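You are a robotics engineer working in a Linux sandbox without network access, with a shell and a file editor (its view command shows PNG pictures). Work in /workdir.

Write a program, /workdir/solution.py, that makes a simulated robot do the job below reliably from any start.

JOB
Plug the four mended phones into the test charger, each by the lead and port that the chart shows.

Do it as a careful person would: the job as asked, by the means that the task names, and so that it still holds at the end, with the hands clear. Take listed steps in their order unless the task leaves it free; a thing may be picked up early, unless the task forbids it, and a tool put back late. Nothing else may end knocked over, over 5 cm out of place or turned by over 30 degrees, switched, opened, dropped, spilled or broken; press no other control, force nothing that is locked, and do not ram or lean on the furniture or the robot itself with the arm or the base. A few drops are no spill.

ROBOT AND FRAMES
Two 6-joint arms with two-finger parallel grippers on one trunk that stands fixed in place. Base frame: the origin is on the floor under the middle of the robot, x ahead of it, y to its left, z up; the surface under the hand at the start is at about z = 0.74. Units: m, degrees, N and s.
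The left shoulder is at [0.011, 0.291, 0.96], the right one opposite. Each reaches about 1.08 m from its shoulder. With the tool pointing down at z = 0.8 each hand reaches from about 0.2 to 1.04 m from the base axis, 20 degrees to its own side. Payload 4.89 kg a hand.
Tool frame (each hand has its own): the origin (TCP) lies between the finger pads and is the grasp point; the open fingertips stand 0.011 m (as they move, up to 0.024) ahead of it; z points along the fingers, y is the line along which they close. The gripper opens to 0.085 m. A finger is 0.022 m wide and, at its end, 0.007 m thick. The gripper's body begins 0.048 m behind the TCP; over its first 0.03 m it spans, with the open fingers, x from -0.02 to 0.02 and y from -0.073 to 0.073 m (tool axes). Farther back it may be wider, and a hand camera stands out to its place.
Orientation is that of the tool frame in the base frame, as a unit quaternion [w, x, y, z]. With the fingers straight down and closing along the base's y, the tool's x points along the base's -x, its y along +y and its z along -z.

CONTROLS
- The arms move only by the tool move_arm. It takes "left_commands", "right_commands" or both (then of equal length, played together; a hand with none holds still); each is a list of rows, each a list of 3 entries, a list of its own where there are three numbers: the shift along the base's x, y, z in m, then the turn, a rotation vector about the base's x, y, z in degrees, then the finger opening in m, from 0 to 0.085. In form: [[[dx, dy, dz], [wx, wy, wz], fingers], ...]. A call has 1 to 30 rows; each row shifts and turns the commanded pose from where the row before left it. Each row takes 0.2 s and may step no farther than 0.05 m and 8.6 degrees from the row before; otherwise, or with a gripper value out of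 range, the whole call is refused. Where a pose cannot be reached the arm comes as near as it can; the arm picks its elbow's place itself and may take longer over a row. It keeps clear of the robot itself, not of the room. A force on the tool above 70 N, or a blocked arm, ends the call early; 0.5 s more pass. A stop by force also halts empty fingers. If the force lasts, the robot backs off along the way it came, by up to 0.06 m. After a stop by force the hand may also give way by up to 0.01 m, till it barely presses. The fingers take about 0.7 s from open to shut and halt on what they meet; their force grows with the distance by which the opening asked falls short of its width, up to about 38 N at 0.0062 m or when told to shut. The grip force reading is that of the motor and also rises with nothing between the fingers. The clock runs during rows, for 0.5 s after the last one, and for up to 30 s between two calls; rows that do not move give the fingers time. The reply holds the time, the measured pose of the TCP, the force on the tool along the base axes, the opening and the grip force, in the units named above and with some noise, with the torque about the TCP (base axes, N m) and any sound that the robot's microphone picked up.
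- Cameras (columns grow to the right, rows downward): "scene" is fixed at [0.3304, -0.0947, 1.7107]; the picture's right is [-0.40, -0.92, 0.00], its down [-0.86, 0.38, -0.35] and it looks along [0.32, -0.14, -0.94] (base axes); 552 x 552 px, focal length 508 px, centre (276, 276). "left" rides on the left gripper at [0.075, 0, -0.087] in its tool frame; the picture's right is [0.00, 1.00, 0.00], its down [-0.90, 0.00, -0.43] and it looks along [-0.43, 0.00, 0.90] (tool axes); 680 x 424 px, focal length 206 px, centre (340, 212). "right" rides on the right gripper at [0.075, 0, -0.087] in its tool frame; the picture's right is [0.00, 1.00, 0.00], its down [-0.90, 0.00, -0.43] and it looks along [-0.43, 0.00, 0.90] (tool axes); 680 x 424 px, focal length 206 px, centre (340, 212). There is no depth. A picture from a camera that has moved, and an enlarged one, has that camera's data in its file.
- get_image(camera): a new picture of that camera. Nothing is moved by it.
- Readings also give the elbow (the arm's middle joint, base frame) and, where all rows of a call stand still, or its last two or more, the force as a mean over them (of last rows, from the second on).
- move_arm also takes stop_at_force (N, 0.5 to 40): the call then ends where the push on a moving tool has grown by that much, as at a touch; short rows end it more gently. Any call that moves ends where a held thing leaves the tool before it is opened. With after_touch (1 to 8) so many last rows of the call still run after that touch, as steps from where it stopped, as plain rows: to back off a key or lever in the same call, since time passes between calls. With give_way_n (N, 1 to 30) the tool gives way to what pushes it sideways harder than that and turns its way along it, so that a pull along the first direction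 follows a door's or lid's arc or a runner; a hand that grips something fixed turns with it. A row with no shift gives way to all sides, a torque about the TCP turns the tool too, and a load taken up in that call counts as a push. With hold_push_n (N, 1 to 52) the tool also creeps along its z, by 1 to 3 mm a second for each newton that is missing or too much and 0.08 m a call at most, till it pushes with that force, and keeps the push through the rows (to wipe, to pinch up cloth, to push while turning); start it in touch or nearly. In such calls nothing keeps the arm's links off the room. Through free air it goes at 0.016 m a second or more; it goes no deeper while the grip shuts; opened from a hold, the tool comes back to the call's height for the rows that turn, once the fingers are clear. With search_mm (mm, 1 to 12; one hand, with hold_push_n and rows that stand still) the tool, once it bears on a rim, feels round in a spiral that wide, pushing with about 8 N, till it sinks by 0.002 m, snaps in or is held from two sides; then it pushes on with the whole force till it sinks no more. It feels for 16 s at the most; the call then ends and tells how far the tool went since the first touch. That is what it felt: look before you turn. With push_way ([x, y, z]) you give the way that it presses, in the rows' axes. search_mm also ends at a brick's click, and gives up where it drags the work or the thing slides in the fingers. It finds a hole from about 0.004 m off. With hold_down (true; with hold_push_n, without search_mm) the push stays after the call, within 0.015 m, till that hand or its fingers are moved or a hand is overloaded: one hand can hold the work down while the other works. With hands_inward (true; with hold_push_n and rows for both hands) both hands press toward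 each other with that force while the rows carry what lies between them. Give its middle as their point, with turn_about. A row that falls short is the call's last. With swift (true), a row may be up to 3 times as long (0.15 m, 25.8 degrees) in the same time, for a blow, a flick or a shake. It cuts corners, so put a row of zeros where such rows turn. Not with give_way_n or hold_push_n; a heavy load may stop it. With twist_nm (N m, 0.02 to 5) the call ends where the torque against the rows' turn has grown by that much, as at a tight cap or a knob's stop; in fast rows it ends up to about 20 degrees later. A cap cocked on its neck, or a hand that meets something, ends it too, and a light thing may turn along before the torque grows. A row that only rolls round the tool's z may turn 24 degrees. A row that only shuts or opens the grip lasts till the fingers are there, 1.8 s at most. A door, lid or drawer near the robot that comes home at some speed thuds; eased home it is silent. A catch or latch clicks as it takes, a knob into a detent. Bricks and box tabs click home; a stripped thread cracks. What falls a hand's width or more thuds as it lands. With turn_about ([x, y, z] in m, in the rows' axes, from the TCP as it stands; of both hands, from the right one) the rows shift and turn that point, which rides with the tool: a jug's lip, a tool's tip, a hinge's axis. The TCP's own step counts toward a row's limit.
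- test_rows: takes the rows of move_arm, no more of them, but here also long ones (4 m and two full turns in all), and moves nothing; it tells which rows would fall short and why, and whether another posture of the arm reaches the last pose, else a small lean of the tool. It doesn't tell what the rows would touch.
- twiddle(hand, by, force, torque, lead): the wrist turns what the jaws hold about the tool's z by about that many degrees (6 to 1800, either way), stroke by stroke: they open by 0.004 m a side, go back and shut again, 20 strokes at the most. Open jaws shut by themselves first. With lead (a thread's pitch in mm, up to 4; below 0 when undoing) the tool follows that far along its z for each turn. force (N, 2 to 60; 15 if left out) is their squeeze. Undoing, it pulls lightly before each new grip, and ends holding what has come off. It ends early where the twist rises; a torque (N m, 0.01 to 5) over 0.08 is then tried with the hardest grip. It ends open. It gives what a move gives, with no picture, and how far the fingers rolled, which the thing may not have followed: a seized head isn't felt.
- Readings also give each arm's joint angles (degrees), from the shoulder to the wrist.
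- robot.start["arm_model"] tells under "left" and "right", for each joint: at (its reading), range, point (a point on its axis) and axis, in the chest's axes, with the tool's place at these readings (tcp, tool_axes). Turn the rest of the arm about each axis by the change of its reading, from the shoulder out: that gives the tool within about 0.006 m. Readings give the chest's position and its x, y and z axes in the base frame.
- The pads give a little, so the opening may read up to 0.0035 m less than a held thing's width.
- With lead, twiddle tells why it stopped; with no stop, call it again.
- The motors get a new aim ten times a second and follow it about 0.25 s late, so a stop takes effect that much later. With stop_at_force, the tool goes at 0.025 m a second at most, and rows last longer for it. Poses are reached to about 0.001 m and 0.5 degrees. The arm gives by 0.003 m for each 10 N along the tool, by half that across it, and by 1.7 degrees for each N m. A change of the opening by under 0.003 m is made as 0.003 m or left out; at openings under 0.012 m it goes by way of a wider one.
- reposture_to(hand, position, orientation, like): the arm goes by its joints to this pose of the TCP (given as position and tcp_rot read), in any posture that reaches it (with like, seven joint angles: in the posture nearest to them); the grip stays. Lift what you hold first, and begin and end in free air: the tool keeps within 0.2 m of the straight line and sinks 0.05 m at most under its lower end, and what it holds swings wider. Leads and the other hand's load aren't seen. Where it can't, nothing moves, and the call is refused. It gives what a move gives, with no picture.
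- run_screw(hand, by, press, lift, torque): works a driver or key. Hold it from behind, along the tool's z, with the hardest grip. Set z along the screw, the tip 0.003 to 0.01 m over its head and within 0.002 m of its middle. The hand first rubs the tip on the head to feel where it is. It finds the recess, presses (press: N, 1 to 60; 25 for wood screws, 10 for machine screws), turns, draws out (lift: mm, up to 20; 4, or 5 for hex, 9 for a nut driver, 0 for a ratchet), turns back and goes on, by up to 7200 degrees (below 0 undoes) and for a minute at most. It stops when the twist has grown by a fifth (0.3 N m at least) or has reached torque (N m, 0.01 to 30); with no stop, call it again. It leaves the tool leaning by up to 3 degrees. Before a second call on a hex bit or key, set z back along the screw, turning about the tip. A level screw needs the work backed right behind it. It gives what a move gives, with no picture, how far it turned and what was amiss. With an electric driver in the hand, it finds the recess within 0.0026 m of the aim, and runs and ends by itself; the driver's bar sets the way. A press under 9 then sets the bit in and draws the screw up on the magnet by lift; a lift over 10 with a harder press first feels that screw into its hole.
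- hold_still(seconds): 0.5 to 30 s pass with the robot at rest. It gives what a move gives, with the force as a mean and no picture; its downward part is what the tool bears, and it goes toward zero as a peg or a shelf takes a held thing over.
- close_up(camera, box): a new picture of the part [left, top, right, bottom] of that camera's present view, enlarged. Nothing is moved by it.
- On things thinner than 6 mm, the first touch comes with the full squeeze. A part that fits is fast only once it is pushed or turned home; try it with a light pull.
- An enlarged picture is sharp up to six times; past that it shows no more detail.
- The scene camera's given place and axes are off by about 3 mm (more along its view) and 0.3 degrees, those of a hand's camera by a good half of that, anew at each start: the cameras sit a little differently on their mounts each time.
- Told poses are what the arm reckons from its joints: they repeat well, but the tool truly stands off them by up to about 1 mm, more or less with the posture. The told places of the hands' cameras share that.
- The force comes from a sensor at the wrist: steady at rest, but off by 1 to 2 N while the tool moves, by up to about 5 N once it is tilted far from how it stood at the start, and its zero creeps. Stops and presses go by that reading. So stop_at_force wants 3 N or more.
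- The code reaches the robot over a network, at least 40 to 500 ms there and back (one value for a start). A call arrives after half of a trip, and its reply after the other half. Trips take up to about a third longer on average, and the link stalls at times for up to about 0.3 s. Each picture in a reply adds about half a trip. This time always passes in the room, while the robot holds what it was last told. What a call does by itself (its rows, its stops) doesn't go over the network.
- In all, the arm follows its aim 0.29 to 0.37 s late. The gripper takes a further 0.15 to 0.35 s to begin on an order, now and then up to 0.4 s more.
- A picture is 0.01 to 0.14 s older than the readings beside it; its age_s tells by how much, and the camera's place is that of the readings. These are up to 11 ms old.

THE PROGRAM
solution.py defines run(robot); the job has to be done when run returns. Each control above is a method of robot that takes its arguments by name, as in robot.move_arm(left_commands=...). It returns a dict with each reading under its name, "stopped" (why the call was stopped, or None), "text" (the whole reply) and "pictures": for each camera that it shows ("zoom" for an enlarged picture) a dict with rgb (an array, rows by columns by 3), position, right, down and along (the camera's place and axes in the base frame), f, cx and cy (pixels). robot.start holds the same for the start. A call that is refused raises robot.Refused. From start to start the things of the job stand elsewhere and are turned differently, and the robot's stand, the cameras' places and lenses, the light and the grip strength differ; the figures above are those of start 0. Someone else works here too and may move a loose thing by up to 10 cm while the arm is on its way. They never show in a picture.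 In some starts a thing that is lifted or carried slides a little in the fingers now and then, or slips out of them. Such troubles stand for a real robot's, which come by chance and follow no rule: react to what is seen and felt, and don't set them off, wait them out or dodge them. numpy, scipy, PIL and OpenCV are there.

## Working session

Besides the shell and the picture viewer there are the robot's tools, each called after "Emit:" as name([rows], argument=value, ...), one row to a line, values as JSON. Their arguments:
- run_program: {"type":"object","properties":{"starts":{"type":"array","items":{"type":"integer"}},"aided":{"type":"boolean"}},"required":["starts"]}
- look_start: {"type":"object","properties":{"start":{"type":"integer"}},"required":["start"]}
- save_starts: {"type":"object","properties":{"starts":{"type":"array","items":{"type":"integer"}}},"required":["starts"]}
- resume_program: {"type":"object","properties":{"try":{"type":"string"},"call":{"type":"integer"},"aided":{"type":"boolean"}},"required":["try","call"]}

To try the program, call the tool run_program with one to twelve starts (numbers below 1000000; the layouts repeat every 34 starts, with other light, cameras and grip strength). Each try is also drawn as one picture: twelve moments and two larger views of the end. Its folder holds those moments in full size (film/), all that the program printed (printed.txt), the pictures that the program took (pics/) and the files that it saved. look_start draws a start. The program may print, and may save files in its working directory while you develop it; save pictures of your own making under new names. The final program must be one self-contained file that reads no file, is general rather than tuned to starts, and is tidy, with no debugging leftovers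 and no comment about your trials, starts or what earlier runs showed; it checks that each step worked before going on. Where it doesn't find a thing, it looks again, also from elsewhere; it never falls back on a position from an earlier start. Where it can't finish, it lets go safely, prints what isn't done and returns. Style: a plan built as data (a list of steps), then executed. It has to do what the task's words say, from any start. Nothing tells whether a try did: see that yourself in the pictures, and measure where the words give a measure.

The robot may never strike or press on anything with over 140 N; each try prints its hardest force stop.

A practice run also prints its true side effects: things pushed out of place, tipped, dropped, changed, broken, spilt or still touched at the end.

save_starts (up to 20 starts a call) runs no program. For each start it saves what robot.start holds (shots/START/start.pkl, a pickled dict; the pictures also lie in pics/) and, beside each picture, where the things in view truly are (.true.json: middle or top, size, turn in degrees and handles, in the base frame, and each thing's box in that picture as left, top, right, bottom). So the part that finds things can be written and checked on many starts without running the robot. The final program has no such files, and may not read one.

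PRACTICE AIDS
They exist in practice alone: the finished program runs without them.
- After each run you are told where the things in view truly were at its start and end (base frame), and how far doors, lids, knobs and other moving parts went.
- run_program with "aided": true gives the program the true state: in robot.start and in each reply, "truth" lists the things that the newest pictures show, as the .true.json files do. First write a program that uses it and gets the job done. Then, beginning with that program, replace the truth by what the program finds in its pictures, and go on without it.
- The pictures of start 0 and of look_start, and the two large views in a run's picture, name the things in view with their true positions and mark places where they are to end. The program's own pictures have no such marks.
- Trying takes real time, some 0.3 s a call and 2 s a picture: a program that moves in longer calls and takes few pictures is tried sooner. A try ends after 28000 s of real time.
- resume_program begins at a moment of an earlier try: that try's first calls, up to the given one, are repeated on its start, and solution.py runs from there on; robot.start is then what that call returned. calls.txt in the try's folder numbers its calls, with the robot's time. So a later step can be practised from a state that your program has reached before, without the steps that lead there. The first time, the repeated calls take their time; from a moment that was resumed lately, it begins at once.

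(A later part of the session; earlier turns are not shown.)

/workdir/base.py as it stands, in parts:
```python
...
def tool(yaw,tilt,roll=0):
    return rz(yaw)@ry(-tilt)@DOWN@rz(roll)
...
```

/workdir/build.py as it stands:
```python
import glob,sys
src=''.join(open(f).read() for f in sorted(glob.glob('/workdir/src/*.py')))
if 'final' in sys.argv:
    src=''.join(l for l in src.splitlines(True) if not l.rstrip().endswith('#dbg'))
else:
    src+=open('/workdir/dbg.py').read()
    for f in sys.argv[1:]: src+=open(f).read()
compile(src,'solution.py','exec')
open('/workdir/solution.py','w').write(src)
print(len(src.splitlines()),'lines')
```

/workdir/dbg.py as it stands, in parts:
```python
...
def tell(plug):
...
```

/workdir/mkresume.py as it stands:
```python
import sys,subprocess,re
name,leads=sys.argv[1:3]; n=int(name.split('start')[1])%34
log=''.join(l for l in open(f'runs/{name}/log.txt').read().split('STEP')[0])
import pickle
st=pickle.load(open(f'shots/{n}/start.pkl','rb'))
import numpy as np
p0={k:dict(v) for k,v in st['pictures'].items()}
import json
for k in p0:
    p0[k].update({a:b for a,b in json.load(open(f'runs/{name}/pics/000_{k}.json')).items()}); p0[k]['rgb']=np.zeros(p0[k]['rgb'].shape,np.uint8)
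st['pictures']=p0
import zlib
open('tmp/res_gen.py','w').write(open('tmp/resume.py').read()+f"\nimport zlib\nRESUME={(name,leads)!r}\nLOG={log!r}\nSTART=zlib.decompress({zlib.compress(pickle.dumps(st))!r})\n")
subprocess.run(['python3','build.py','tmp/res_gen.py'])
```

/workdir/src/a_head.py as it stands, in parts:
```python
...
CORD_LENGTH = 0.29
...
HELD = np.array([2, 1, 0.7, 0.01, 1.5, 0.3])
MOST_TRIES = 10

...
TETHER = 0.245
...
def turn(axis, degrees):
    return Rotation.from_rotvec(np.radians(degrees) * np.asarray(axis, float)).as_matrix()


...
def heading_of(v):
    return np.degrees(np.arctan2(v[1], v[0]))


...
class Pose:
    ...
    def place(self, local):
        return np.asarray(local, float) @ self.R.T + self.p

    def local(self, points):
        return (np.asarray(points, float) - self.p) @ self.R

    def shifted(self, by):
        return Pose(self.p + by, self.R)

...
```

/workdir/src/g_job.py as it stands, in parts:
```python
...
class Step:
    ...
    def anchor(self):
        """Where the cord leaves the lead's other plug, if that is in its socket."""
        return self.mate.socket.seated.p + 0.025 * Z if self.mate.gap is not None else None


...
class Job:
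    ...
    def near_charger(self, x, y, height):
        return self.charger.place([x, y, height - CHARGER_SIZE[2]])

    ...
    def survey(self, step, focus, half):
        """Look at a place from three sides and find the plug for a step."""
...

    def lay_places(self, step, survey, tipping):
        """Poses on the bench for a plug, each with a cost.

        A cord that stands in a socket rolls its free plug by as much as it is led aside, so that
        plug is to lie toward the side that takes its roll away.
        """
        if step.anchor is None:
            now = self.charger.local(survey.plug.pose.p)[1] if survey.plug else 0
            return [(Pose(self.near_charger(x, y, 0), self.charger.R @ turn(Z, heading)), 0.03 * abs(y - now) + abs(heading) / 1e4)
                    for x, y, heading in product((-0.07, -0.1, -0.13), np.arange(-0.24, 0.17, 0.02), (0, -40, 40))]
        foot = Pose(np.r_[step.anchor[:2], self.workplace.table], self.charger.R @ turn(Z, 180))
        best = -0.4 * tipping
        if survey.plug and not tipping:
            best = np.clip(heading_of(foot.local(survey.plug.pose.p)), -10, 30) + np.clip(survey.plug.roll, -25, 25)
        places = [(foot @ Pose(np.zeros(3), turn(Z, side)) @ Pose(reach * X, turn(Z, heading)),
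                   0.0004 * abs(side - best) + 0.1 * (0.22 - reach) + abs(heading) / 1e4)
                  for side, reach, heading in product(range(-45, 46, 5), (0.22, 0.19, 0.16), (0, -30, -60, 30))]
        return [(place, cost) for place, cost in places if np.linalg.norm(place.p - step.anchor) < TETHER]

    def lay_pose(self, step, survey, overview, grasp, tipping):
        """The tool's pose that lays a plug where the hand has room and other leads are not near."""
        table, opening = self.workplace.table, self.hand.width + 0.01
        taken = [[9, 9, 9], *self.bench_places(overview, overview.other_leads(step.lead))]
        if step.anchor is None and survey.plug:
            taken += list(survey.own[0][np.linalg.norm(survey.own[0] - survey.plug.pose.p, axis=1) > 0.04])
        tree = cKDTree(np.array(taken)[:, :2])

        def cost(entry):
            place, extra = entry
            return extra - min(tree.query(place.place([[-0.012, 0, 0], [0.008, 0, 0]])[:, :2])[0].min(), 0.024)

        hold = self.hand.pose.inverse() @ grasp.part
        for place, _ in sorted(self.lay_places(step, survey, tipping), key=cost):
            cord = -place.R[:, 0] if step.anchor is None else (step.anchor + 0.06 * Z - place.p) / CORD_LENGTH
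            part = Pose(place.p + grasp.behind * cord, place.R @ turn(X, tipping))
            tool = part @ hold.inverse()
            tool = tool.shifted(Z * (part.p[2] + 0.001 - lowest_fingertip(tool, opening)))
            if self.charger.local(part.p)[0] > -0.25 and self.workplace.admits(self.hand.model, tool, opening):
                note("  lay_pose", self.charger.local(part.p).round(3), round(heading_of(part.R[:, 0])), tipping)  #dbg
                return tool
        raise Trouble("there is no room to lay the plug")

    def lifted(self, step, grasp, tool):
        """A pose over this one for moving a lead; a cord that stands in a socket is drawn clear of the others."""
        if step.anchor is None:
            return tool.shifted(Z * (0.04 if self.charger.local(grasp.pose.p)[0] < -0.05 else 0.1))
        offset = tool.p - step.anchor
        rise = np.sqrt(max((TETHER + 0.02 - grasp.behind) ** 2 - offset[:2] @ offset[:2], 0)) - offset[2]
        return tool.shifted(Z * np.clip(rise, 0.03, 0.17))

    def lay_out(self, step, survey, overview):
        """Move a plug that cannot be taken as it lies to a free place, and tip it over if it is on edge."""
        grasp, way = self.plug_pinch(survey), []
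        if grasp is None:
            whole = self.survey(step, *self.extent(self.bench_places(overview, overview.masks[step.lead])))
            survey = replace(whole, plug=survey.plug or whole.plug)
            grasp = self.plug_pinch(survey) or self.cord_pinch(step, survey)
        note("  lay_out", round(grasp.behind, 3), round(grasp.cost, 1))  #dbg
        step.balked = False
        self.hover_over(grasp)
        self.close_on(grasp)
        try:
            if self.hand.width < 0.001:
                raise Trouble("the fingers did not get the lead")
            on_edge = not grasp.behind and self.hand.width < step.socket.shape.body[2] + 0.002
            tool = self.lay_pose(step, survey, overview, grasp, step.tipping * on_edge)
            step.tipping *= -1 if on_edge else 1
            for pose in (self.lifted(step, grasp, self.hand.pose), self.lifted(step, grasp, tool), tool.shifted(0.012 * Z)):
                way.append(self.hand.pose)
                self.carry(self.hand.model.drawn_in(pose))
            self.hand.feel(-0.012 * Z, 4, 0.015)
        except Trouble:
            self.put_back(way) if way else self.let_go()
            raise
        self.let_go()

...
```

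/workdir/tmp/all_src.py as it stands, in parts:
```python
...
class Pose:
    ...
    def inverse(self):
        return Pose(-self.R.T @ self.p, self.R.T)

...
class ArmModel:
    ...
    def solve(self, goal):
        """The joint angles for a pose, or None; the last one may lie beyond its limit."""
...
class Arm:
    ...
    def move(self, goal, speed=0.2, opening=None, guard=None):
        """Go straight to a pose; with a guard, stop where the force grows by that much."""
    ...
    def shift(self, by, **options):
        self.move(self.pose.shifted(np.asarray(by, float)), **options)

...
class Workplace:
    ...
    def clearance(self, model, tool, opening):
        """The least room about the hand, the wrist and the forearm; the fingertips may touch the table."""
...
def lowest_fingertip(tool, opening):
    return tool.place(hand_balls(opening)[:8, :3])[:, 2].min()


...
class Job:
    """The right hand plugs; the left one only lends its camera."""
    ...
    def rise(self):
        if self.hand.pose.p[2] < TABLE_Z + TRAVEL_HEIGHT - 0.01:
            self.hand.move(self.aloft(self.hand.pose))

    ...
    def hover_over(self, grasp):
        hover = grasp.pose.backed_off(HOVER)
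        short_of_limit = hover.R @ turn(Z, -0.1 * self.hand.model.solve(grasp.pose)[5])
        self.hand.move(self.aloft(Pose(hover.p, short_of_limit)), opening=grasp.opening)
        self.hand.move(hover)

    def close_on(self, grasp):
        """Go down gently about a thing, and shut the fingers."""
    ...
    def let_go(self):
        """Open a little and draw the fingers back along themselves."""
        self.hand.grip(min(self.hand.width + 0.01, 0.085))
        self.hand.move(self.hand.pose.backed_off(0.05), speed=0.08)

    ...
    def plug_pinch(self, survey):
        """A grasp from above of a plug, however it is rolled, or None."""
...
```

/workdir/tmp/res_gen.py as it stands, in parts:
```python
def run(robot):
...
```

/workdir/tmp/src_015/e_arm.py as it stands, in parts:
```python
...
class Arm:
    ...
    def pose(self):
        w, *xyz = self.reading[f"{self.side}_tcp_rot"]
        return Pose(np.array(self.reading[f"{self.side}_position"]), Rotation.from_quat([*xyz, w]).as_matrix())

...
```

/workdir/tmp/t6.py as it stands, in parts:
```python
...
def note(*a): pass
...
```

View /workdir/tmp/g.png

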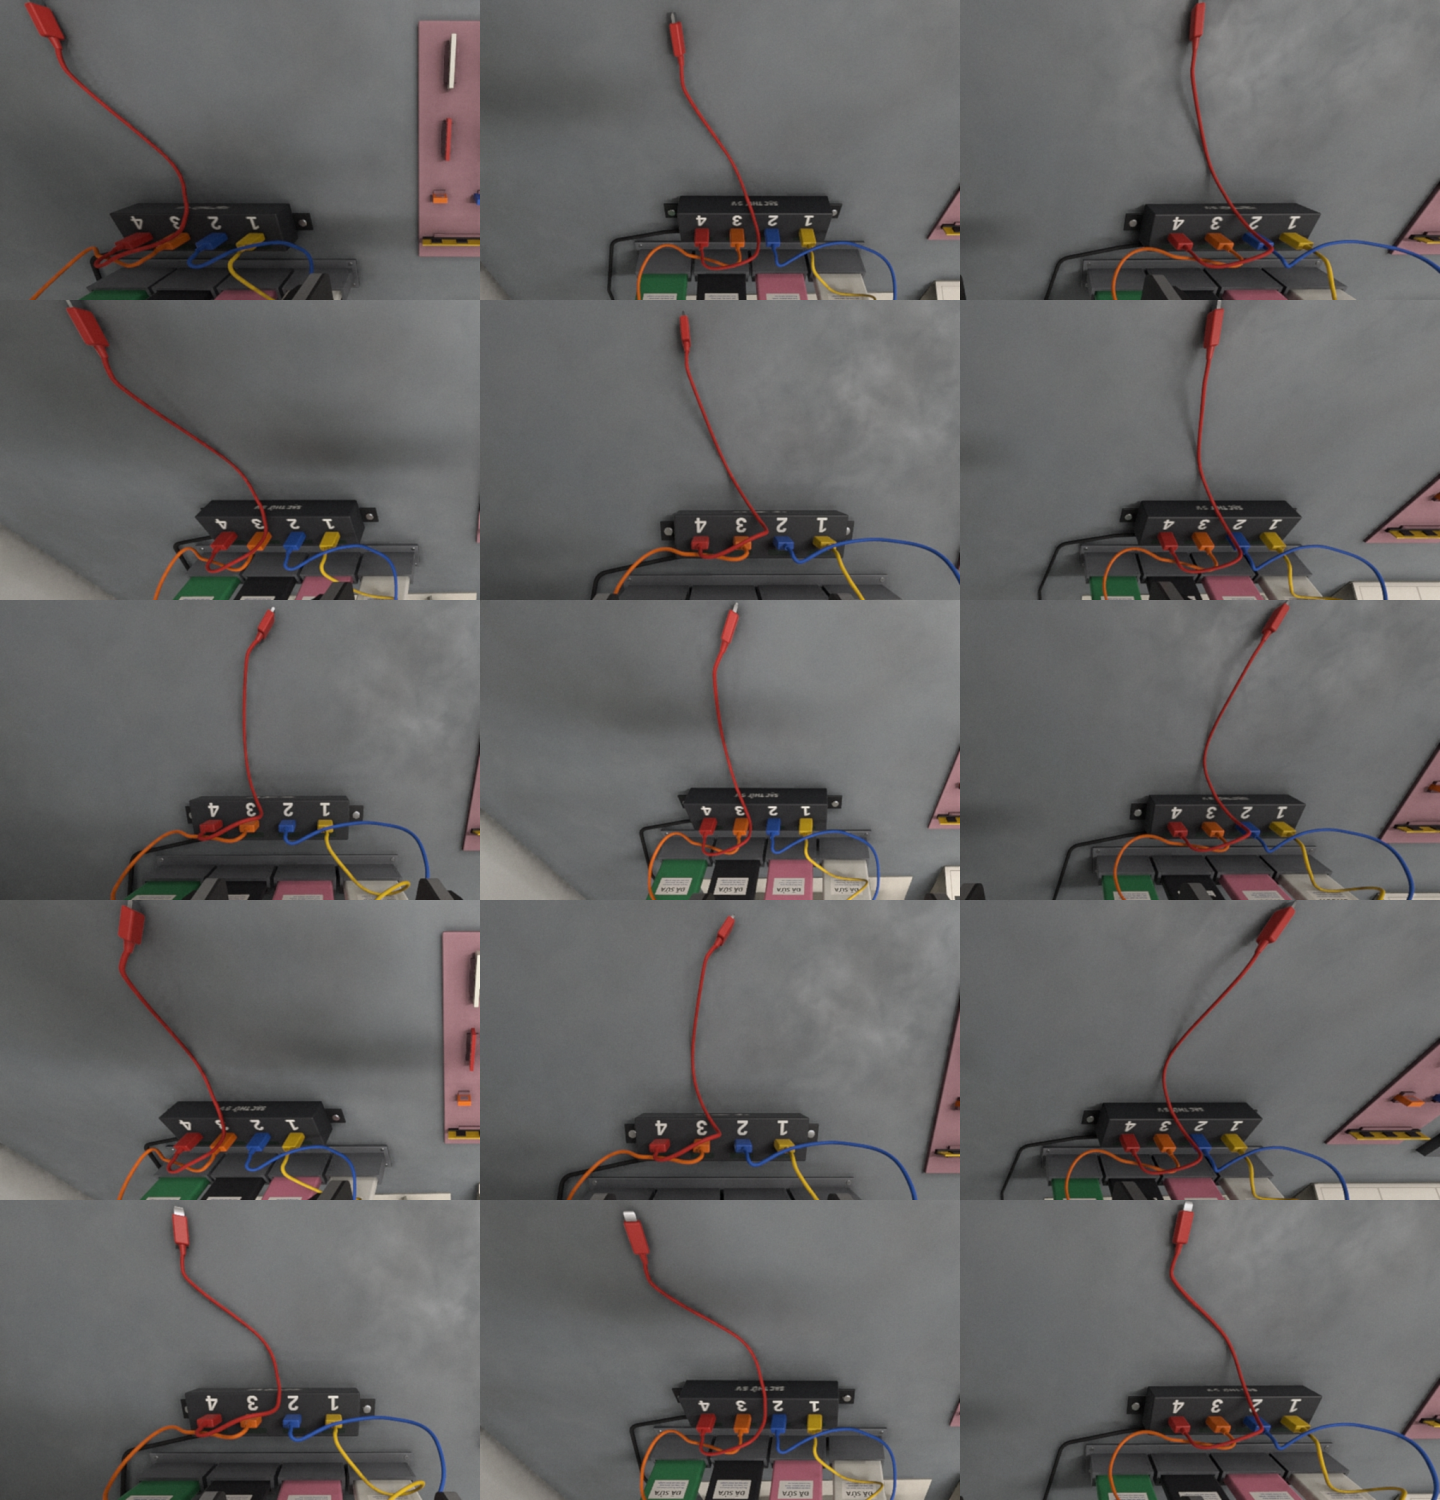

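```bash
cd /workdir && cat > ed.py <<'EOF'
def sub(f,a,b):
    s=open(f).read(); assert s.count(a)==1,(f,a,s.count(a)); open(f,'w').write(s.replace(a,b))
def between(f,a,b,new):
    s=open(f).read(); i=s.index(a); j=s.index(b,i); open(f,'w').write(s[:i]+new+s[j:])
A='src/a_head.py'; B='src/b_view.py'; C='src/c_fixture.py'; D='src/d_leads.py'; E='src/e_arm.py'; F='src/f_grasp.py'; G='src/g_job.py'
EOF
python3 - <<'EOF'
from ed import *
between(G,"    def lay_places(","    def lay_pose(",'''    def lay_places(self, step, survey, tipping):
        """Poses on the bench for a plug, each with a cost.

        A cord that comes down from a socket rolls its free plug as it winds, so that plug is to
        point toward the side that takes its roll away.
        """
        if step.anchor is None:
            now = self.charger.local(survey.plug.pose.p)[1] if survey.plug else 0
            return [(Pose(self.near_charger(x, y, 0), self.charger.R @ turn(Z, heading)), 0.03 * abs(y - now) + abs(heading) / 1e4)
                    for x, y, heading in product((-0.07, -0.1, -0.13), np.arange(-0.24, 0.17, 0.02), (0, -40, 40))]
        foot = Pose(np.r_[step.anchor[:2], self.workplace.table], self.charger.R @ turn(Z, 180))
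        best = -1.2 * tipping
        if survey.plug and not tipping:
            best = np.clip(heading_of(survey.plug.pose.R[:, 0] @ foot.R) + 2.5 * np.clip(survey.plug.roll, -25, 25), -60, 90)
        places = [(Pose(foot.place(reach * turn(Z, side) @ X), foot.R @ turn(Z, heading)),
                   0.0002 * (abs(heading - best) + abs(side - best / 6)) + 0.1 * abs(reach - 0.2))
                  for side, reach, heading in product(range(-40, 41, 10), (0.22, 0.19, 0.16), range(-90, 91, 15))]
        return [(place, cost) for place, cost in places if np.linalg.norm(place.p - step.anchor) < TETHER]

''')
between(G,"    def lifted(","    def lay_out(",'''    def lifted(self, step, grasp, tool):
        """A pose over this one at which a lead clears what it has to pass, as far as its cord allows."""
        lift = 0.04 if self.charger.local(grasp.pose.p)[0] < -0.05 and grasp.behind < 0.06 else 0.1
        if step.anchor is not None:
            offset = tool.p - step.anchor
            lift = min(lift, np.sqrt(max((CORD_LENGTH - 0.025 - grasp.behind) ** 2 - offset[:2] @ offset[:2], 0)) - offset[2])
        return tool.shifted(Z * max(lift, 0.03))

''')
sub(A,"MOST_TRIES = 10","MOST_TRIES = 14")
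EOF
python3 mkresume.py 015_start31 red; timeout 550 python3 tmp/t6.py -v | grep -v " ok 0" | grep -v post
```

```text
1644 lines
[0.726, -0.165, 0.776]
   carry 0 -10 (0, -0.25) 0 unreachable rows 2 clear 0.009
[0.826, -0.265, 0.776]
[0.826, -0.165, 0.776]
[0.726, -0.265, 0.776]
```

Emit:
resume_program(try="015_start31", call=489, aided=true)

```text
start 31: the program ran to its end; ended at 2058 s after 479 calls; force stops 0; side effects: none; picture: runs/019_start31/film.png
truly, at the start (base frame, m): yellow lead middle [0.638, -0.065, 0.742]; wide yellow plug middle [0.739, -0.07, 0.744], turned -105.0 degrees; slim yellow plug middle [0.725, -0.117, 0.744], turned -107.0 degrees; blue lead middle [0.604, -0.211, 0.742]; wide blue plug middle [0.706, -0.212, 0.744], turned -105.0 degrees; slim blue plug middle [0.693, -0.261, 0.744], turned -105.0 degrees; orange lead middle [0.731, -0.42, 0.742]; wide orange plug middle [0.817, -0.366, 0.744], turned -72.0 degrees; slim orange plug middle [0.832, -0.413, 0.744], turned -72.0 degrees; red lead middle [0.588, -0.001, 0.743]; wide red plug middle [0.689, 0.033, 0.744], turned -80.0 degrees; slim red plug middle [0.677, 0.009, 0.744], turned -68.0 degrees; minus contact middle [0.656, 0.169, 0.755], turned -90.0 degrees; bridge contact middle [0.656, 0.121, 0.755], turned -90.0 degrees; bridge contact middle [0.722, 0.169, 0.755], turned -90.0 degrees; plus contact middle [0.722, 0.121, 0.755], turned -90.0 degrees
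truly, at the end (base frame, m): yellow lead middle [0.876, -0.068, 0.867]; wide yellow plug middle [0.826, -0.099, 0.789], turned 90.0 degrees; slim yellow plug middle [0.903, -0.124, 0.899], turned 90.0 degrees; blue lead middle [0.85, -0.053, 0.854]; wide blue plug middle [0.826, -0.143, 0.788], turned 90.0 degrees; slim blue plug middle [0.903, -0.042, 0.899], turned 90.0 degrees; orange lead middle [0.857, -0.267, 0.849]; wide orange plug middle [0.826, -0.187, 0.789], turned 89.0 degrees; slim orange plug middle [0.903, -0.288, 0.899], turned 91.0 degrees; red lead middle [0.766, -0.214, 0.781]; wide red plug middle [0.826, -0.231, 0.789], turned 92.0 degrees; pink phone middle [0.903, -0.124, 0.816], turned -90.0 degrees; black phone middle [0.903, -0.206, 0.816], turned -90.0 degrees; white phone middle [0.903, -0.042, 0.816], turned -90.0 degrees; green phone middle [0.903, -0.288, 0.816], turned -90.0 degrees; charge test chart middle [1.104, -0.108, 0.933], turned -88.0 degrees
```

```bash
cd /workdir; cut -c1-150 runs/019_start31/log.txt | grep -v "kept\|review\|covered"
```

```text
STEP the red lead into the black phone 0 (1163.5, 3, 17)
  spot 0.15 1.0 slim p[ 0.6255 -0.2442  0.7482] head -173 pitch -7 roll 83 | slim red plug err [ 0.2  0.9 -0.7]
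  spot 0.53 1.0 slim p[ 0.8003 -0.1676  0.7789] head 25 pitch 42 roll 80 | wide orange plug err [-26.2  19.2 -10.6]
  spot 0.13 1.0 slim p[ 0.6254 -0.2442  0.7484] head -174 pitch -8 roll 81 | slim red plug err [ 0.1  0.9 -0.5]
  grasp []
  lay_out 0.0 0.0
  closed 0.0081 [0.5 0.3 0.1]
  lay_pose [-0.187 -0.099 -0.036] -120 -52
STEP the red lead into the black phone 1 (1230.0, 7, 51)
  spot 0.13 1.0 slim p[ 0.6348 -0.2516  0.7483] head -167 pitch -9 roll -89 | slim red plug err [ 0.5  0.6 -0.5]
  spot 0.11 1.0 slim p[ 0.6347 -0.2514  0.7483] head -167 pitch -9 roll 89 | slim red plug err [ 0.4  0.8 -0.5]
  grasp []
  lay_out 0.0 0.1
  closed 0.0081 [-0.2 -0.3  0.7]
  lay_pose [-0.187 -0.033 -0.036] 120 52
STEP the red lead into the black phone 2 (1295.3, 11, 85)
  spot 0.1 1.0 slim p[ 0.6328 -0.2054  0.749 ] head 145 pitch -9 roll -89 | slim red plug err [0.4 0.2 0.1]
  spot 0.09 1.0 slim p[ 0.6326 -0.2056  0.7487] head 145 pitch -10 roll -89 | slim red plug err [ 0.2  0.  -0.2]
  grasp []
  lay_out 0.0 0.2
  closed 0.0081 [ 0.7 -0.  -0.7]
  lay_pose [-0.187 -0.099 -0.036] -120 -52
STEP the red lead into the black phone 3 (1360.8, 15, 119)
  spot 0.11 1.0 slim p[ 0.637  -0.2535  0.7481] head -170 pitch -3 roll 57 | slim red plug err [-0.3  0.6  0.2]
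  spot 0.1 1.0 slim p[ 0.6369 -0.2532  0.7481] head -170 pitch -3 roll 60 | slim red plug err [-0.4  0.9  0.2]
  grasp []
  lay_out 0.0 0.1
  closed 0.0081 [ 0.6  0.2 -0.3]
  lay_pose [-0.187 -0.033 -0.036] 120 52
STEP the red lead into the black phone 4 (1426.6, 19, 153)
  spot 0.11 1.0 slim p[ 0.6339 -0.2022  0.7504] head 152 pitch -13 roll -61 | slim red plug err [0.6 0.4 0.6]
  spot 0.1 1.0 slim p[ 0.6338 -0.202   0.7501] head 152 pitch -13 roll -60 | slim red plug err [0.4 0.7 0.3]
  grasp []
  lay_out 0.0 0.2
  closed 0.0081 [0.4 0.2 0.5]
  lay_pose [-0.187 -0.099 -0.036] -120 -52
STEP the red lead into the black phone 5 (1493.2, 23, 187)
  spot 0.1 1.0 slim p[ 0.6372 -0.2555  0.7482] head -166 pitch -3 roll 60 | slim red plug err [-0.1  0.7  0.2]
  spot 0.1 1.0 slim p[ 0.6372 -0.2555  0.7483] head -166 pitch -4 roll 63 | slim red plug err [-0.1  0.7  0.4]
  grasp []
  lay_out 0.0 0.1
  closed 0.0081 [ 0.6  0.1 -1. ]
  lay_pose [-0.187 -0.033 -0.036] 120 52
STEP the red lead into the black phone 6 (1556.0, 26, 221)
  spot 0.09 1.0 slim p[ 0.635  -0.2024  0.7508] head 154 pitch -12 roll -53 | slim red plug err [0.7 0.3 1. ]
  grasp []
  lay_out 0.0 0.1
  closed 0.0081 [ 0.6 -0.1 -0.2]
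  lay_pose [-0.187 -0.099 -0.036] -120 -52
STEP the red lead into the black phone 7 (1611.7, 28, 249)
  spot 0.11 1.0 slim p[ 0.6365 -0.2533  0.7483] head -169 pitch -5 roll 62 | slim red plug err [0.2 0.8 0.4]
  spot 0.1 1.0 slim p[ 0.6366 -0.2534  0.7483] head -169 pitch -4 roll 65 | slim red plug err [0.3 0.8 0.3]
  grasp []
  lay_out 0.0 0.1
  closed 0.0081 [0.4 0.2 0.2]
  lay_pose [-0.187 -0.033 -0.036] 120 52
STEP the red lead into the black phone 8 (1676.5, 31, 283)
  spot 0.11 1.0 slim p[ 0.6336 -0.202   0.7496] head 147 pitch -9 roll -71 | slim red plug err [ 0.2  0.6 -0.3]
  spot 0.09 1.0 slim p[ 0.6337 -0.202   0.7496] head 147 pitch -10 roll -72 | slim red plug err [ 0.3  0.6 -0.3]
  grasp []
  lay_out 0.0 0.2
  closed 0.0081 [0.2 0.3 0.5]
  lay_pose [-0.187 -0.099 -0.036] -120 -52
STEP the red lead into the black phone 9 (1740.6, 35, 317)
  spot 0.12 1.0 slim p[ 0.6353 -0.2527  0.7485] head -169 pitch -4 roll 59 | slim red plug err [0.1 0.5 0.6]
  spot 0.14 1.0 slim p[ 0.6353 -0.2528  0.7483] head -169 pitch -4 roll 67 | slim red plug err [0.  0.4 0.4]
  grasp []
  lay_out 0.0 0.1
  closed 0.0084 [-1.2 -0.2 -0.5]
  lay_pose [-0.187 -0.033 -0.036] 120 52
STEP the red lead into the black phone 10 (1805.5, 38, 351)
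  spot 0.1 1.0 slim p[ 0.6338 -0.2026  0.7498] head 150 pitch -11 roll -69 | slim red plug err [ 0.5  1.  -0. ]
  spot 0.68 1.0 slim p[ 0.8408 -0.2272  0.7793] head 33 pitch -57 roll 24 | wide red plug err [14.5  3.6 -9.1]
  spot 0.1 1.0 slim p[ 0.6337 -0.2026  0.7499] head 150 pitch -11 roll -69 | slim red plug err [0.3 1.  0.1]
  grasp []
  lay_out 0.0 0.2
  closed 0.0084 [0.1 0.3 0.8]
  lay_pose [-0.187 -0.099 -0.036] -120 -52
STEP the red lead into the black phone 11 (1872.3, 41, 385)
  spot 0.11 1.0 slim p[ 0.6374 -0.2535  0.7481] head -169 pitch -3 roll 62 | slim red plug err [0.1 0.7 0.1]
  spot 0.1 1.0 slim p[ 0.6373 -0.2534  0.7482] head -169 pitch -3 roll 63 | slim red plug err [0.  0.8 0.2]
  grasp []
  lay_out 0.0 0.1
  closed 0.0081 [ 0.2 -0.8 -0.5]
  lay_pose [-0.187 -0.033 -0.036] 120 52
STEP the red lead into the black phone 12 (1935.4, 44, 419)
  spot 0.09 1.0 slim p[ 0.6337 -0.2026  0.75  ] head 149 pitch -9 roll -59 | slim red plug err [0.4 0.1 0.1]
  grasp []
  lay_out 0.0 0.2
  closed 0.0081 [ 0.5 -0.3  0.6]
  lay_pose [-0.187 -0.099 -0.036] -120 -52
STEP the red lead into the black phone 13 (1992.4, 48, 447)
  spot 0.11 1.0 slim p[ 0.6374 -0.256   0.7471] head -165 pitch -0 roll 48 | slim red plug err [ 0.1  0.2 -0.9]
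  spot 0.1 1.0 slim p[ 0.6371 -0.2561  0.7473] head -165 pitch -0 roll 52 | slim red plug err [-0.2  0.1 -0.7]
  grasp []
  lay_out 0.0 0.1
  closed 0.0081 [ 0.6 -0.8  0.6]
  lay_pose [-0.187 -0.033 -0.036] 120 52
END ['the red lead into the black phone']
```

```bash
cd /workdir && cat > tmp/exp.py <<'EOF'

def _carry_out(self, plan):
    step = [s for s in plan if not s.done][0]
    table = self.workplace.table
    def tool_for(place, hold, t, height):
        tool = place @ Pose(np.zeros(3), turn(X, t)) @ hold.inverse()
        return tool.shifted(Z * (table + height - lowest_fingertip(tool, 0.018)))
    for k, (over, t, height, dwell) in enumerate(VARIANTS + [(0, 0, 0, 0)]):
        step.tries = 1
        survey = self.survey(step, self.near_charger(-0.19, 0, 0), 0.12)
        note("RESULT", tell(survey.plug))
        if not t or abs(survey.plug.roll) < 25: return
        grasp = self.plug_pinch(survey)
        self.hover_over(grasp); self.close_on(grasp)
        hold = self.hand.pose.inverse() @ grasp.part
        place = Pose(self.near_charger(-0.19, -0.02, 0), turn(Z, 215))
        self.hand.shift(0.04 * Z)
        if over:
            self.hand.move(tool_for(place, hold, -30, 0.11))
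            p = tool_for(place, hold, over, 0.11); note("clear", self.workplace.clearance(self.hand.model, p, 0.008), self.hand.model.solve(p))
            self.hand.move(p)
            if dwell: self.hand.robot.hold_still(seconds=dwell)
        p = tool_for(place, hold, t, height); note("clear", self.workplace.clearance(self.hand.model, p, 0.018))
        self.hand.move(p.shifted(0.03 * Z)); self.hand.move(p, speed=0.05, guard=5)
        if dwell and not over: self.hand.robot.hold_still(seconds=dwell)
        self.let_go(); self.rise()
Job.carry_out = _carry_out
VARIANTS = [(-95, -52, 0.001, 0)] * 2
EOF
cat >> mkresume.py <<'EOF'
if len(sys.argv)>3: subprocess.run(['python3','build.py','tmp/res_gen.py']+sys.argv[3:])
EOF
python3 mkresume.py 015_start31 red tmp/exp.py
```

```text
1644 lines
1672 lines
```

Emit:
resume_program(try="015_start31", call=489)

```text
start 31: the program ran to its end; ended at 1207 s after 36 calls; force stops 0; side effects: none; picture: runs/020_start31/film.png
truly, at the start (base frame, m): yellow lead middle [0.638, -0.065, 0.742]; wide yellow plug middle [0.739, -0.07, 0.744], turned -105.0 degrees; slim yellow plug middle [0.725, -0.117, 0.744], turned -107.0 degrees; blue lead middle [0.604, -0.211, 0.742]; wide blue plug middle [0.706, -0.212, 0.744], turned -105.0 degrees; slim blue plug middle [0.693, -0.261, 0.744], turned -105.0 degrees; orange lead middle [0.731, -0.42, 0.742]; wide orange plug middle [0.817, -0.366, 0.744], turned -72.0 degrees; slim orange plug middle [0.832, -0.413, 0.744], turned -72.0 degrees; red lead middle [0.588, -0.001, 0.743]; wide red plug middle [0.689, 0.033, 0.744], turned -80.0 degrees; slim red plug middle [0.677, 0.009, 0.744], turned -68.0 degrees; minus contact middle [0.656,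 0.169, 0.755], turned -90.0 degrees; bridge contact middle [0.656, 0.121, 0.755], turned -90.0 degrees; bridge contact middle [0.722, 0.169, 0.755], turned -90.0 degrees; plus contact middle [0.722, 0.121, 0.755], turned -90.0 degrees
truly, at the end (base frame, m): yellow lead middle [0.876, -0.068, 0.867]; wide yellow plug middle [0.826, -0.099, 0.789], turned 90.0 degrees; slim yellow plug middle [0.903, -0.124, 0.899], turned 90.0 degrees; blue lead middle [0.85, -0.053, 0.854]; wide blue plug middle [0.826, -0.143, 0.788], turned 90.0 degrees; slim blue plug middle [0.903, -0.042, 0.899], turned 90.0 degrees; orange lead middle [0.857, -0.267, 0.849]; wide orange plug middle [0.826, -0.187, 0.789], turned 89.0 degrees; slim orange plug middle [0.903, -0.288, 0.899], turned 91.0 degrees; red lead middle [0.775, -0.17, 0.79]; wide red plug middle [0.826, -0.231, 0.789], turned 91.0 degrees; slim red plug middle [0.636, -0.182, 0.746], turned 86.0 degrees; green phone middle [0.903, -0.288, 0.816], turned -90.0 degrees; black phone middle [0.903, -0.206, 0.816], turned -90.0 degrees; pink phone middle [0.903, -0.124, 0.816], turned -90.0 degrees; white phone middle [0.903, -0.042, 0.816], turned -90.0 degrees
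```

```bash
cd /workdir; cut -c1-150 runs/020_start31/log.txt | grep -v "kept\|review\|covered\|spot"; cat runs/020_start31/printed.txt; sed -i 's/^VARIANTS = .*/VARIANTS = [(0, -75, 0.028, 0)] * 2/' tmp/exp.py; python3 mkresume.py 015_start31 red tmp/exp.py
```

```text
RESULT slim p[ 0.6254 -0.244   0.7484] head -174 pitch -8 roll 84
  closed 0.0081 [0.6 0.2 0.4]
clear 0.014392023384812658 [ -8.8586  65.5885  54.21    22.1091  43.9678 -95.4405]
clear 0.007915535775977254
RESULT slim p[ 0.6357 -0.1819  0.746 ] head 176 pitch 0 roll 8
END ['the red lead into the black phone']
1644 lines
1672 lines
```

Emit:
resume_program(try="015_start31", call=489)

```text
start 31: the program crashed; ended at 1190 s after 27 calls; force stops 0; side effects: none; picture: runs/021_start31/film.png
truly, at the start (base frame, m): yellow lead middle [0.638, -0.065, 0.742]; wide yellow plug middle [0.739, -0.07, 0.744], turned -105.0 degrees; slim yellow plug middle [0.725, -0.117, 0.744], turned -107.0 degrees; blue lead middle [0.604, -0.211, 0.742]; wide blue plug middle [0.706, -0.212, 0.744], turned -105.0 degrees; slim blue plug middle [0.693, -0.261, 0.744], turned -105.0 degrees; orange lead middle [0.731, -0.42, 0.742]; wide orange plug middle [0.817, -0.366, 0.744], turned -72.0 degrees; slim orange plug middle [0.832, -0.413, 0.744], turned -72.0 degrees; red lead middle [0.588, -0.001, 0.743]; wide red plug middle [0.689, 0.033, 0.744], turned -80.0 degrees; slim red plug middle [0.677, 0.009, 0.744], turned -68.0 degrees; minus contact middle [0.656, 0.169, 0.755], turned -90.0 degrees; bridge contact middle [0.656, 0.121, 0.755], turned -90.0 degrees; bridge contact middle [0.722, 0.169, 0.755], turned -90.0 degrees; plus contact middle [0.722, 0.121, 0.755], turned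 -90.0 degrees
truly, at the end (base frame, m): yellow lead middle [0.876, -0.068, 0.867]; wide yellow plug middle [0.826, -0.099, 0.789], turned 90.0 degrees; slim yellow plug middle [0.903, -0.124, 0.899], turned 90.0 degrees; blue lead middle [0.85, -0.053, 0.854]; wide blue plug middle [0.826, -0.143, 0.788], turned 90.0 degrees; slim blue plug middle [0.903, -0.042, 0.899], turned 90.0 degrees; orange lead middle [0.858, -0.267, 0.849]; wide orange plug middle [0.826, -0.187, 0.789], turned 89.0 degrees; slim orange plug middle [0.903, -0.288, 0.899], turned 91.0 degrees; red lead middle [0.774, -0.175, 0.79]; wide red plug middle [0.826, -0.231, 0.789], turned 91.0 degrees; slim red plug middle [0.638, -0.163, 0.747], turned 61.0 degrees; black phone middle [0.903, -0.206, 0.816], turned -90.0 degrees; green phone middle [0.903, -0.288, 0.816], turned -90.0 degrees; pink phone middle [0.903, -0.124, 0.816], turned -90.0 degrees; white phone middle [0.903, -0.042, 0.816], turned -90.0 degrees
Traceback (most recent call last):
  File "solution.py", line 1638, in run
    job.carry_out([s for s in plan if s.lead in upto.split(',') or s.done])
    ~~~~~~~~~~~~~^^^^^^^^^^^^^^^^^^^^^^^^^^^^^^^^^^^^^^^^^^^^^^^^^^^^^^^^^^
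  File "solution.py", line 1670, in _carry_out
    self.let_go(); self.rise()
    ~~~~~~~~~~~^^
  File "solution.py", line 1243, in let_go
    self.hand.move(self.hand.pose.backed_off(0.05), speed=0.08)
    ~~~~~~~~~~~~~~^^^^^^^^^^^^^^^^^^^^^^^^^^^^^^^^^^^^^^^^^^^^^
  File "solution.py", line 744, in move
    raise Trouble(f"the {self.side} hand was held up on its way")
<run_path>.Trouble: the right hand was held up on its way
```

```bash
cd /workdir; cut -c1-150 runs/021_start31/log.txt | grep -v "kept\|review\|covered\|spot"; cat runs/021_start31/printed.txt; sed -i 's/^VARIANTS = .*/VARIANTS = [(0, -52, 0.001, 25)] * 2/' tmp/exp.py; python3 mkresume.py 015_start31 red tmp/exp.py
```

```text
RESULT slim p[ 0.6254 -0.244   0.7484] head -174 pitch -8 roll 84
  closed 0.0081 [-0.1 -0.2 -0.3]
clear 0.0016329349236061646
  arm None stopped in row 5 (right hand): the arm was blocked (forearm on something outside); the commanded pose is now t
  short [ 0.6739 -0.2387  0.8026] [ 0.666  -0.2284  0.7997] [-10.5  59.8  64.   54.2  47.2 -76.2]
Traceback (most recent call last):
  File "solution.py", line 1638, in run
    job.carry_out([s for s in plan if s.lead in upto.split(',') or s.done])
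    ~~~~~~~~~~~~~^^^^^^^^^^^^^^^^^^^^^^^^^^^^^^^^^^^^^^^^^^^^^^^^^^^^^^^^^^
  File "solution.py", line 1670, in _carry_out
    self.let_go(); self.rise()
    ~~~~~~~~~~~^^
  File "solution.py", line 1243, in let_go
    self.hand.move(self.hand.pose.backed_off(0.05), speed=0.08)
    ~~~~~~~~~~~~~~^^^^^^^^^^^^^^^^^^^^^^^^^^^^^^^^^^^^^^^^^^^^^
  File "solution.py", line 744, in move
    raise Trouble(f"the {self.side} hand was held up on its way")
<run_path>.Trouble: the right hand was held up on its way
1644 lines
1672 lines
```

Emit:
resume_program(try="015_start31", call=489)

```text
start 31: the program ran to its end; ended at 1227 s after 35 calls; force stops 0; side effects: none; picture: runs/022_start31/film.png
truly, at the start (base frame, m): yellow lead middle [0.638, -0.065, 0.742]; wide yellow plug middle [0.739, -0.07, 0.744], turned -105.0 degrees; slim yellow plug middle [0.725, -0.117, 0.744], turned -107.0 degrees; blue lead middle [0.604, -0.211, 0.742]; wide blue plug middle [0.706, -0.212, 0.744], turned -105.0 degrees; slim blue plug middle [0.693, -0.261, 0.744], turned -105.0 degrees; orange lead middle [0.731, -0.42, 0.742]; wide orange plug middle [0.817, -0.366, 0.744], turned -72.0 degrees; slim orange plug middle [0.832, -0.413, 0.744], turned -72.0 degrees; red lead middle [0.588, -0.001, 0.743]; wide red plug middle [0.689, 0.033, 0.744], turned -80.0 degrees; slim red plug middle [0.677, 0.009, 0.744], turned -68.0 degrees; minus contact middle [0.656, 0.169, 0.755], turned -90.0 degrees; bridge contact middle [0.656, 0.121, 0.755], turned -90.0 degrees; bridge contact middle [0.722, 0.169, 0.755], turned -90.0 degrees; plus contact middle [0.722, 0.121, 0.755], turned -90.0 degrees
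truly, at the end (base frame, m): yellow lead middle [0.876, -0.068, 0.867]; wide yellow plug middle [0.826, -0.099, 0.789], turned 90.0 degrees; slim yellow plug middle [0.903, -0.124, 0.899], turned 90.0 degrees; blue lead middle [0.85, -0.053, 0.854]; wide blue plug middle [0.826, -0.143, 0.788], turned 90.0 degrees; slim blue plug middle [0.903, -0.042, 0.899], turned 90.0 degrees; orange lead middle [0.857, -0.267, 0.849]; wide orange plug middle [0.826, -0.187, 0.789], turned 89.0 degrees; slim orange plug middle [0.903, -0.288, 0.899], turned 91.0 degrees; red lead middle [0.775, -0.17, 0.79]; wide red plug middle [0.826, -0.231, 0.789], turned 91.0 degrees; slim red plug middle [0.636, -0.181, 0.747], turned 84.0 degrees; green phone middle [0.903, -0.288, 0.816], turned -90.0 degrees; black phone middle [0.903, -0.206, 0.816], turned -90.0 degrees; pink phone middle [0.903, -0.124, 0.816], turned -90.0 degrees; white phone middle [0.903, -0.042, 0.816], turned -90.0 degrees
```

```bash
cd /workdir; cut -c1-150 runs/022_start31/log.txt | grep -v "kept\|review\|covered\|spot"; cat runs/022_start31/printed.txt
```

```text
RESULT slim p[ 0.6255 -0.2441  0.7485] head -174 pitch -8 roll 83
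  closed 0.0081 [ 0.7 -0.   0.6]
clear 0.007988825471497039
RESULT slim p[ 0.636  -0.1804  0.7461] head 174 pitch 0 roll 12
END ['the red lead into the black phone']
```

```bash
cd /workdir && wc -l src/*.py && cat src/a_head.py && cat build.py && cat ed.py
```

```text
  160 src/a_head.py
   88 src/b_view.py
  188 src/c_fixture.py
  170 src/d_leads.py
  183 src/e_arm.py
  139 src/f_grasp.py
  616 src/g_job.py
 1544 total
"""Plug four phones into the test charger, each by the lead and port on the chart.

The right hand does the work.  It takes a lying plug with the tool leaning over the cord, so
that a turn of the wrist stands the plug on end above its socket, and pushes it home.  The wide
plug of a lead goes into the charger first, then the slim one into the phone.
"""
from contextlib import suppress
from dataclasses import dataclass, field, replace
from functools import cached_property
from itertools import permutations, product

import cv2
import numpy as np
from scipy import ndimage
from scipy.optimize import least_squares
from scipy.sparse.csgraph import dijkstra
from scipy.spatial import cKDTree
from scipy.spatial.transform import Rotation
from scipy.special import expit

X, Y, Z = np.eye(3)
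TABLE_Z = 0.74

# Least and greatest hue, in degrees, and least saturation of each lead.
LEAD_COLOURS = {"yellow": (36, 68, 0.45), "blue": (205, 238, 0.42), "orange": (13, 36, 0.58), "red": (-6, 13, 0.46)}
# Red, green and blue of each phone, as shares of the white one's.
PHONE_COLOURS = {"white": (1, 1, 1), "pink": (0.95, 0.55, 0.68), "green": (0.25, 0.62, 0.4), "black": (0.2, 0.2, 0.2)}

# Sizes of the things, in metres.
CHARGER_SIZE = np.array([0.049, 0.188, 0.036])
PORT_PITCH = 0.044
PORT_BEHIND_MIDDLE = 0.003
PHONE_TOP = 0.146
RACK_PITCH = 0.082
PHONE_SIZE = np.array([0.014, 0.068, 0.14])
CORD_RADIUS = 0.0018
CORD_LENGTH = 0.29
FINGER_WIDTH = 0.022
FINGER_REACH = 0.024

# Places of the tool from which to look for the charger.
SEARCH_PLACES = ((0.72, -0.21, 1.06), (0.64, -0.1, 1.1), (0.66, -0.3, 1.1), (0.75, -0.15, 1.12))
# Sets of places from which to look at a lead: ahead of the charger, beside the lead, over the table.
SURVEY_PLACES = (((-0.14, 0.3, 0.3), (-0.3, 0.0, 0.35), (-0.14, -0.26, 0.3)),
                 ((-0.24, 0.26, 0.29), (-0.08, 0.0, 0.35), (-0.24, -0.24, 0.29)),
                 ((-0.08, 0.1, 0.35), (-0.28, 0.12, 0.33), (-0.16, -0.15, 0.35)))
# Places, from the charger, from which to look at the seated plugs.
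REVIEW_PLACES = (((-0.2, 0.08, 0.26), (-0.2, -0.08, 0.26)), ((-0.24, 0.0, 0.2), (-0.16, 0.0, 0.34)))
# Places about a socket's middle at which to try a plug.
PROBES = 0.001 * np.array([[(0, 0), (-0.9, 0), (0.9, 0), (-1.8, 0), (1.8, 0)],
                           [(0, 0), (0, 0.9), (0, -0.9), (-2.6, 0), (2.6, 0)]])
# How freely a fit may move a plug (see Pose.nudged): one that lies, and one between the fingers.
LOOSE = np.array([4, 4, 4, 15, 15, 15])
HELD = np.array([2, 1, 0.7, 0.01, 1.5, 0.3])
MOST_TRIES = 14

# The force at which a carry stops, and how far from its other, seated end a plug may be carried.
SNAG_FORCE = 12
TETHER = 0.245

HOVER = 0.075
TRAVEL_HEIGHT = 0.25
INSPECTION_HEIGHT = 0.025
ROW_TIME = 0.2
STILL = (np.zeros(3), np.zeros(3))


@dataclass(frozen=True)
class PlugShape:
    """A plug in its own frame: x toward the tip, y across its width, origin mid-body.

    leans are the angles between the tool and the plug at which it may be held, the best first.
    """
    name: str
    body: tuple
    tip: tuple
    hole: tuple
    rounding: float
    leans: tuple
    sleeve: float = 0.008


WIDE = PlugShape("wide", body=(0.0253, 0.017, 0.009), tip=(0.0095, 0.012, 0.0045), hole=(0.0056, 0.0132),
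                 rounding=0.0012, leans=(60, 52, 44))
SLIM = PlugShape("slim", body=(0.023, 0.013, 0.008), tip=(0.007, 0.0083, 0.0026), hole=(0.0037, 0.0094),
                 rounding=0.0024, leans=(72, 64, 56))


class Trouble(Exception):
    """A step did not work."""


# ---------------------------------------------------------------- geometry

def unit(v):
    return v / np.linalg.norm(v, axis=-1, keepdims=True)


def turn(axis, degrees):
    return Rotation.from_rotvec(np.radians(degrees) * np.asarray(axis, float)).as_matrix()


def turn_between(first, second):
    """The rotation vector, in degrees about the base axes, from one orientation to another."""
    return np.degrees(Rotation.from_matrix(second @ first.T).as_rotvec())


def tool_frame(yaw, lean, roll=0.0):
    """The tool leaning from straight down toward the heading yaw; at roll 0 its camera is below."""
    return turn(Z, yaw) @ turn(Y, -lean) @ np.diag([-1.0, 1.0, -1.0]) @ turn(Z, roll)


def heading_of(v):
    return np.degrees(np.arctan2(v[1], v[0]))


@dataclass
class Pose:
    p: np.ndarray
    R: np.ndarray

    def __matmul__(self, other):
        return Pose(self.p + self.R @ other.p, self.R @ other.R)

    def inverse(self):
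        return Pose(-self.R.T @ self.p, self.R.T)

    def place(self, local):
        return np.asarray(local, float) @ self.R.T + self.p

    def local(self, points):
        return (np.asarray(points, float) - self.p) @ self.R

    def shifted(self, by):
        return Pose(self.p + by, self.R)

    def backed_off(self, distance):
        return self.shifted(-distance * self.R[:, 2])

    def nudged(self, change):
        """Moved by six small numbers in its own frame: millimetres, then degrees."""
        return self @ Pose(np.asarray(change[:3]) / 1000, Rotation.from_rotvec(np.radians(change[3:6])).as_matrix())


def level_frame(place, direction):
    """A frame with its x along a direction and its y level."""
    across = unit(np.cross(Z + 0.001 * X, direction))
    return Pose(place, np.column_stack([direction, across, np.cross(direction, across)]))


@dataclass
class Box:
    pose: Pose
    size: np.ndarray

    def distance(self, points):
        beyond = np.abs(self.pose.local(points)) - self.size / 2
        return np.linalg.norm(np.maximum(beyond, 0), axis=-1) + np.minimum(beyond.max(axis=-1), 0)


import glob,sys
src=''.join(open(f).read() for f in sorted(glob.glob('/workdir/src/*.py')))
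if 'final' in sys.argv:
    src=''.join(l for l in src.splitlines(True) if not l.rstrip().endswith('#dbg'))
else:
    src+=open('/workdir/dbg.py').read()
    for f in sys.argv[1:]: src+=open(f).read()
compile(src,'solution.py','exec')
open('/workdir/solution.py','w').write(src)
print(len(src.splitlines()),'lines')
def sub(f,a,b):
    s=open(f).read(); assert s.count(a)==1,(f,a,s.count(a)); open(f,'w').write(s.replace(a,b))
def between(f,a,b,new):
    s=open(f).read(); i=s.index(a); j=s.index(b,i); open(f,'w').write(s[:i]+new+s[j:])
A='src/a_head.py'; B='src/b_view.py'; C='src/c_fixture.py'; D='src/d_leads.py'; E='src/e_arm.py'; F='src/f_grasp.py'; G='src/g_job.py'
```

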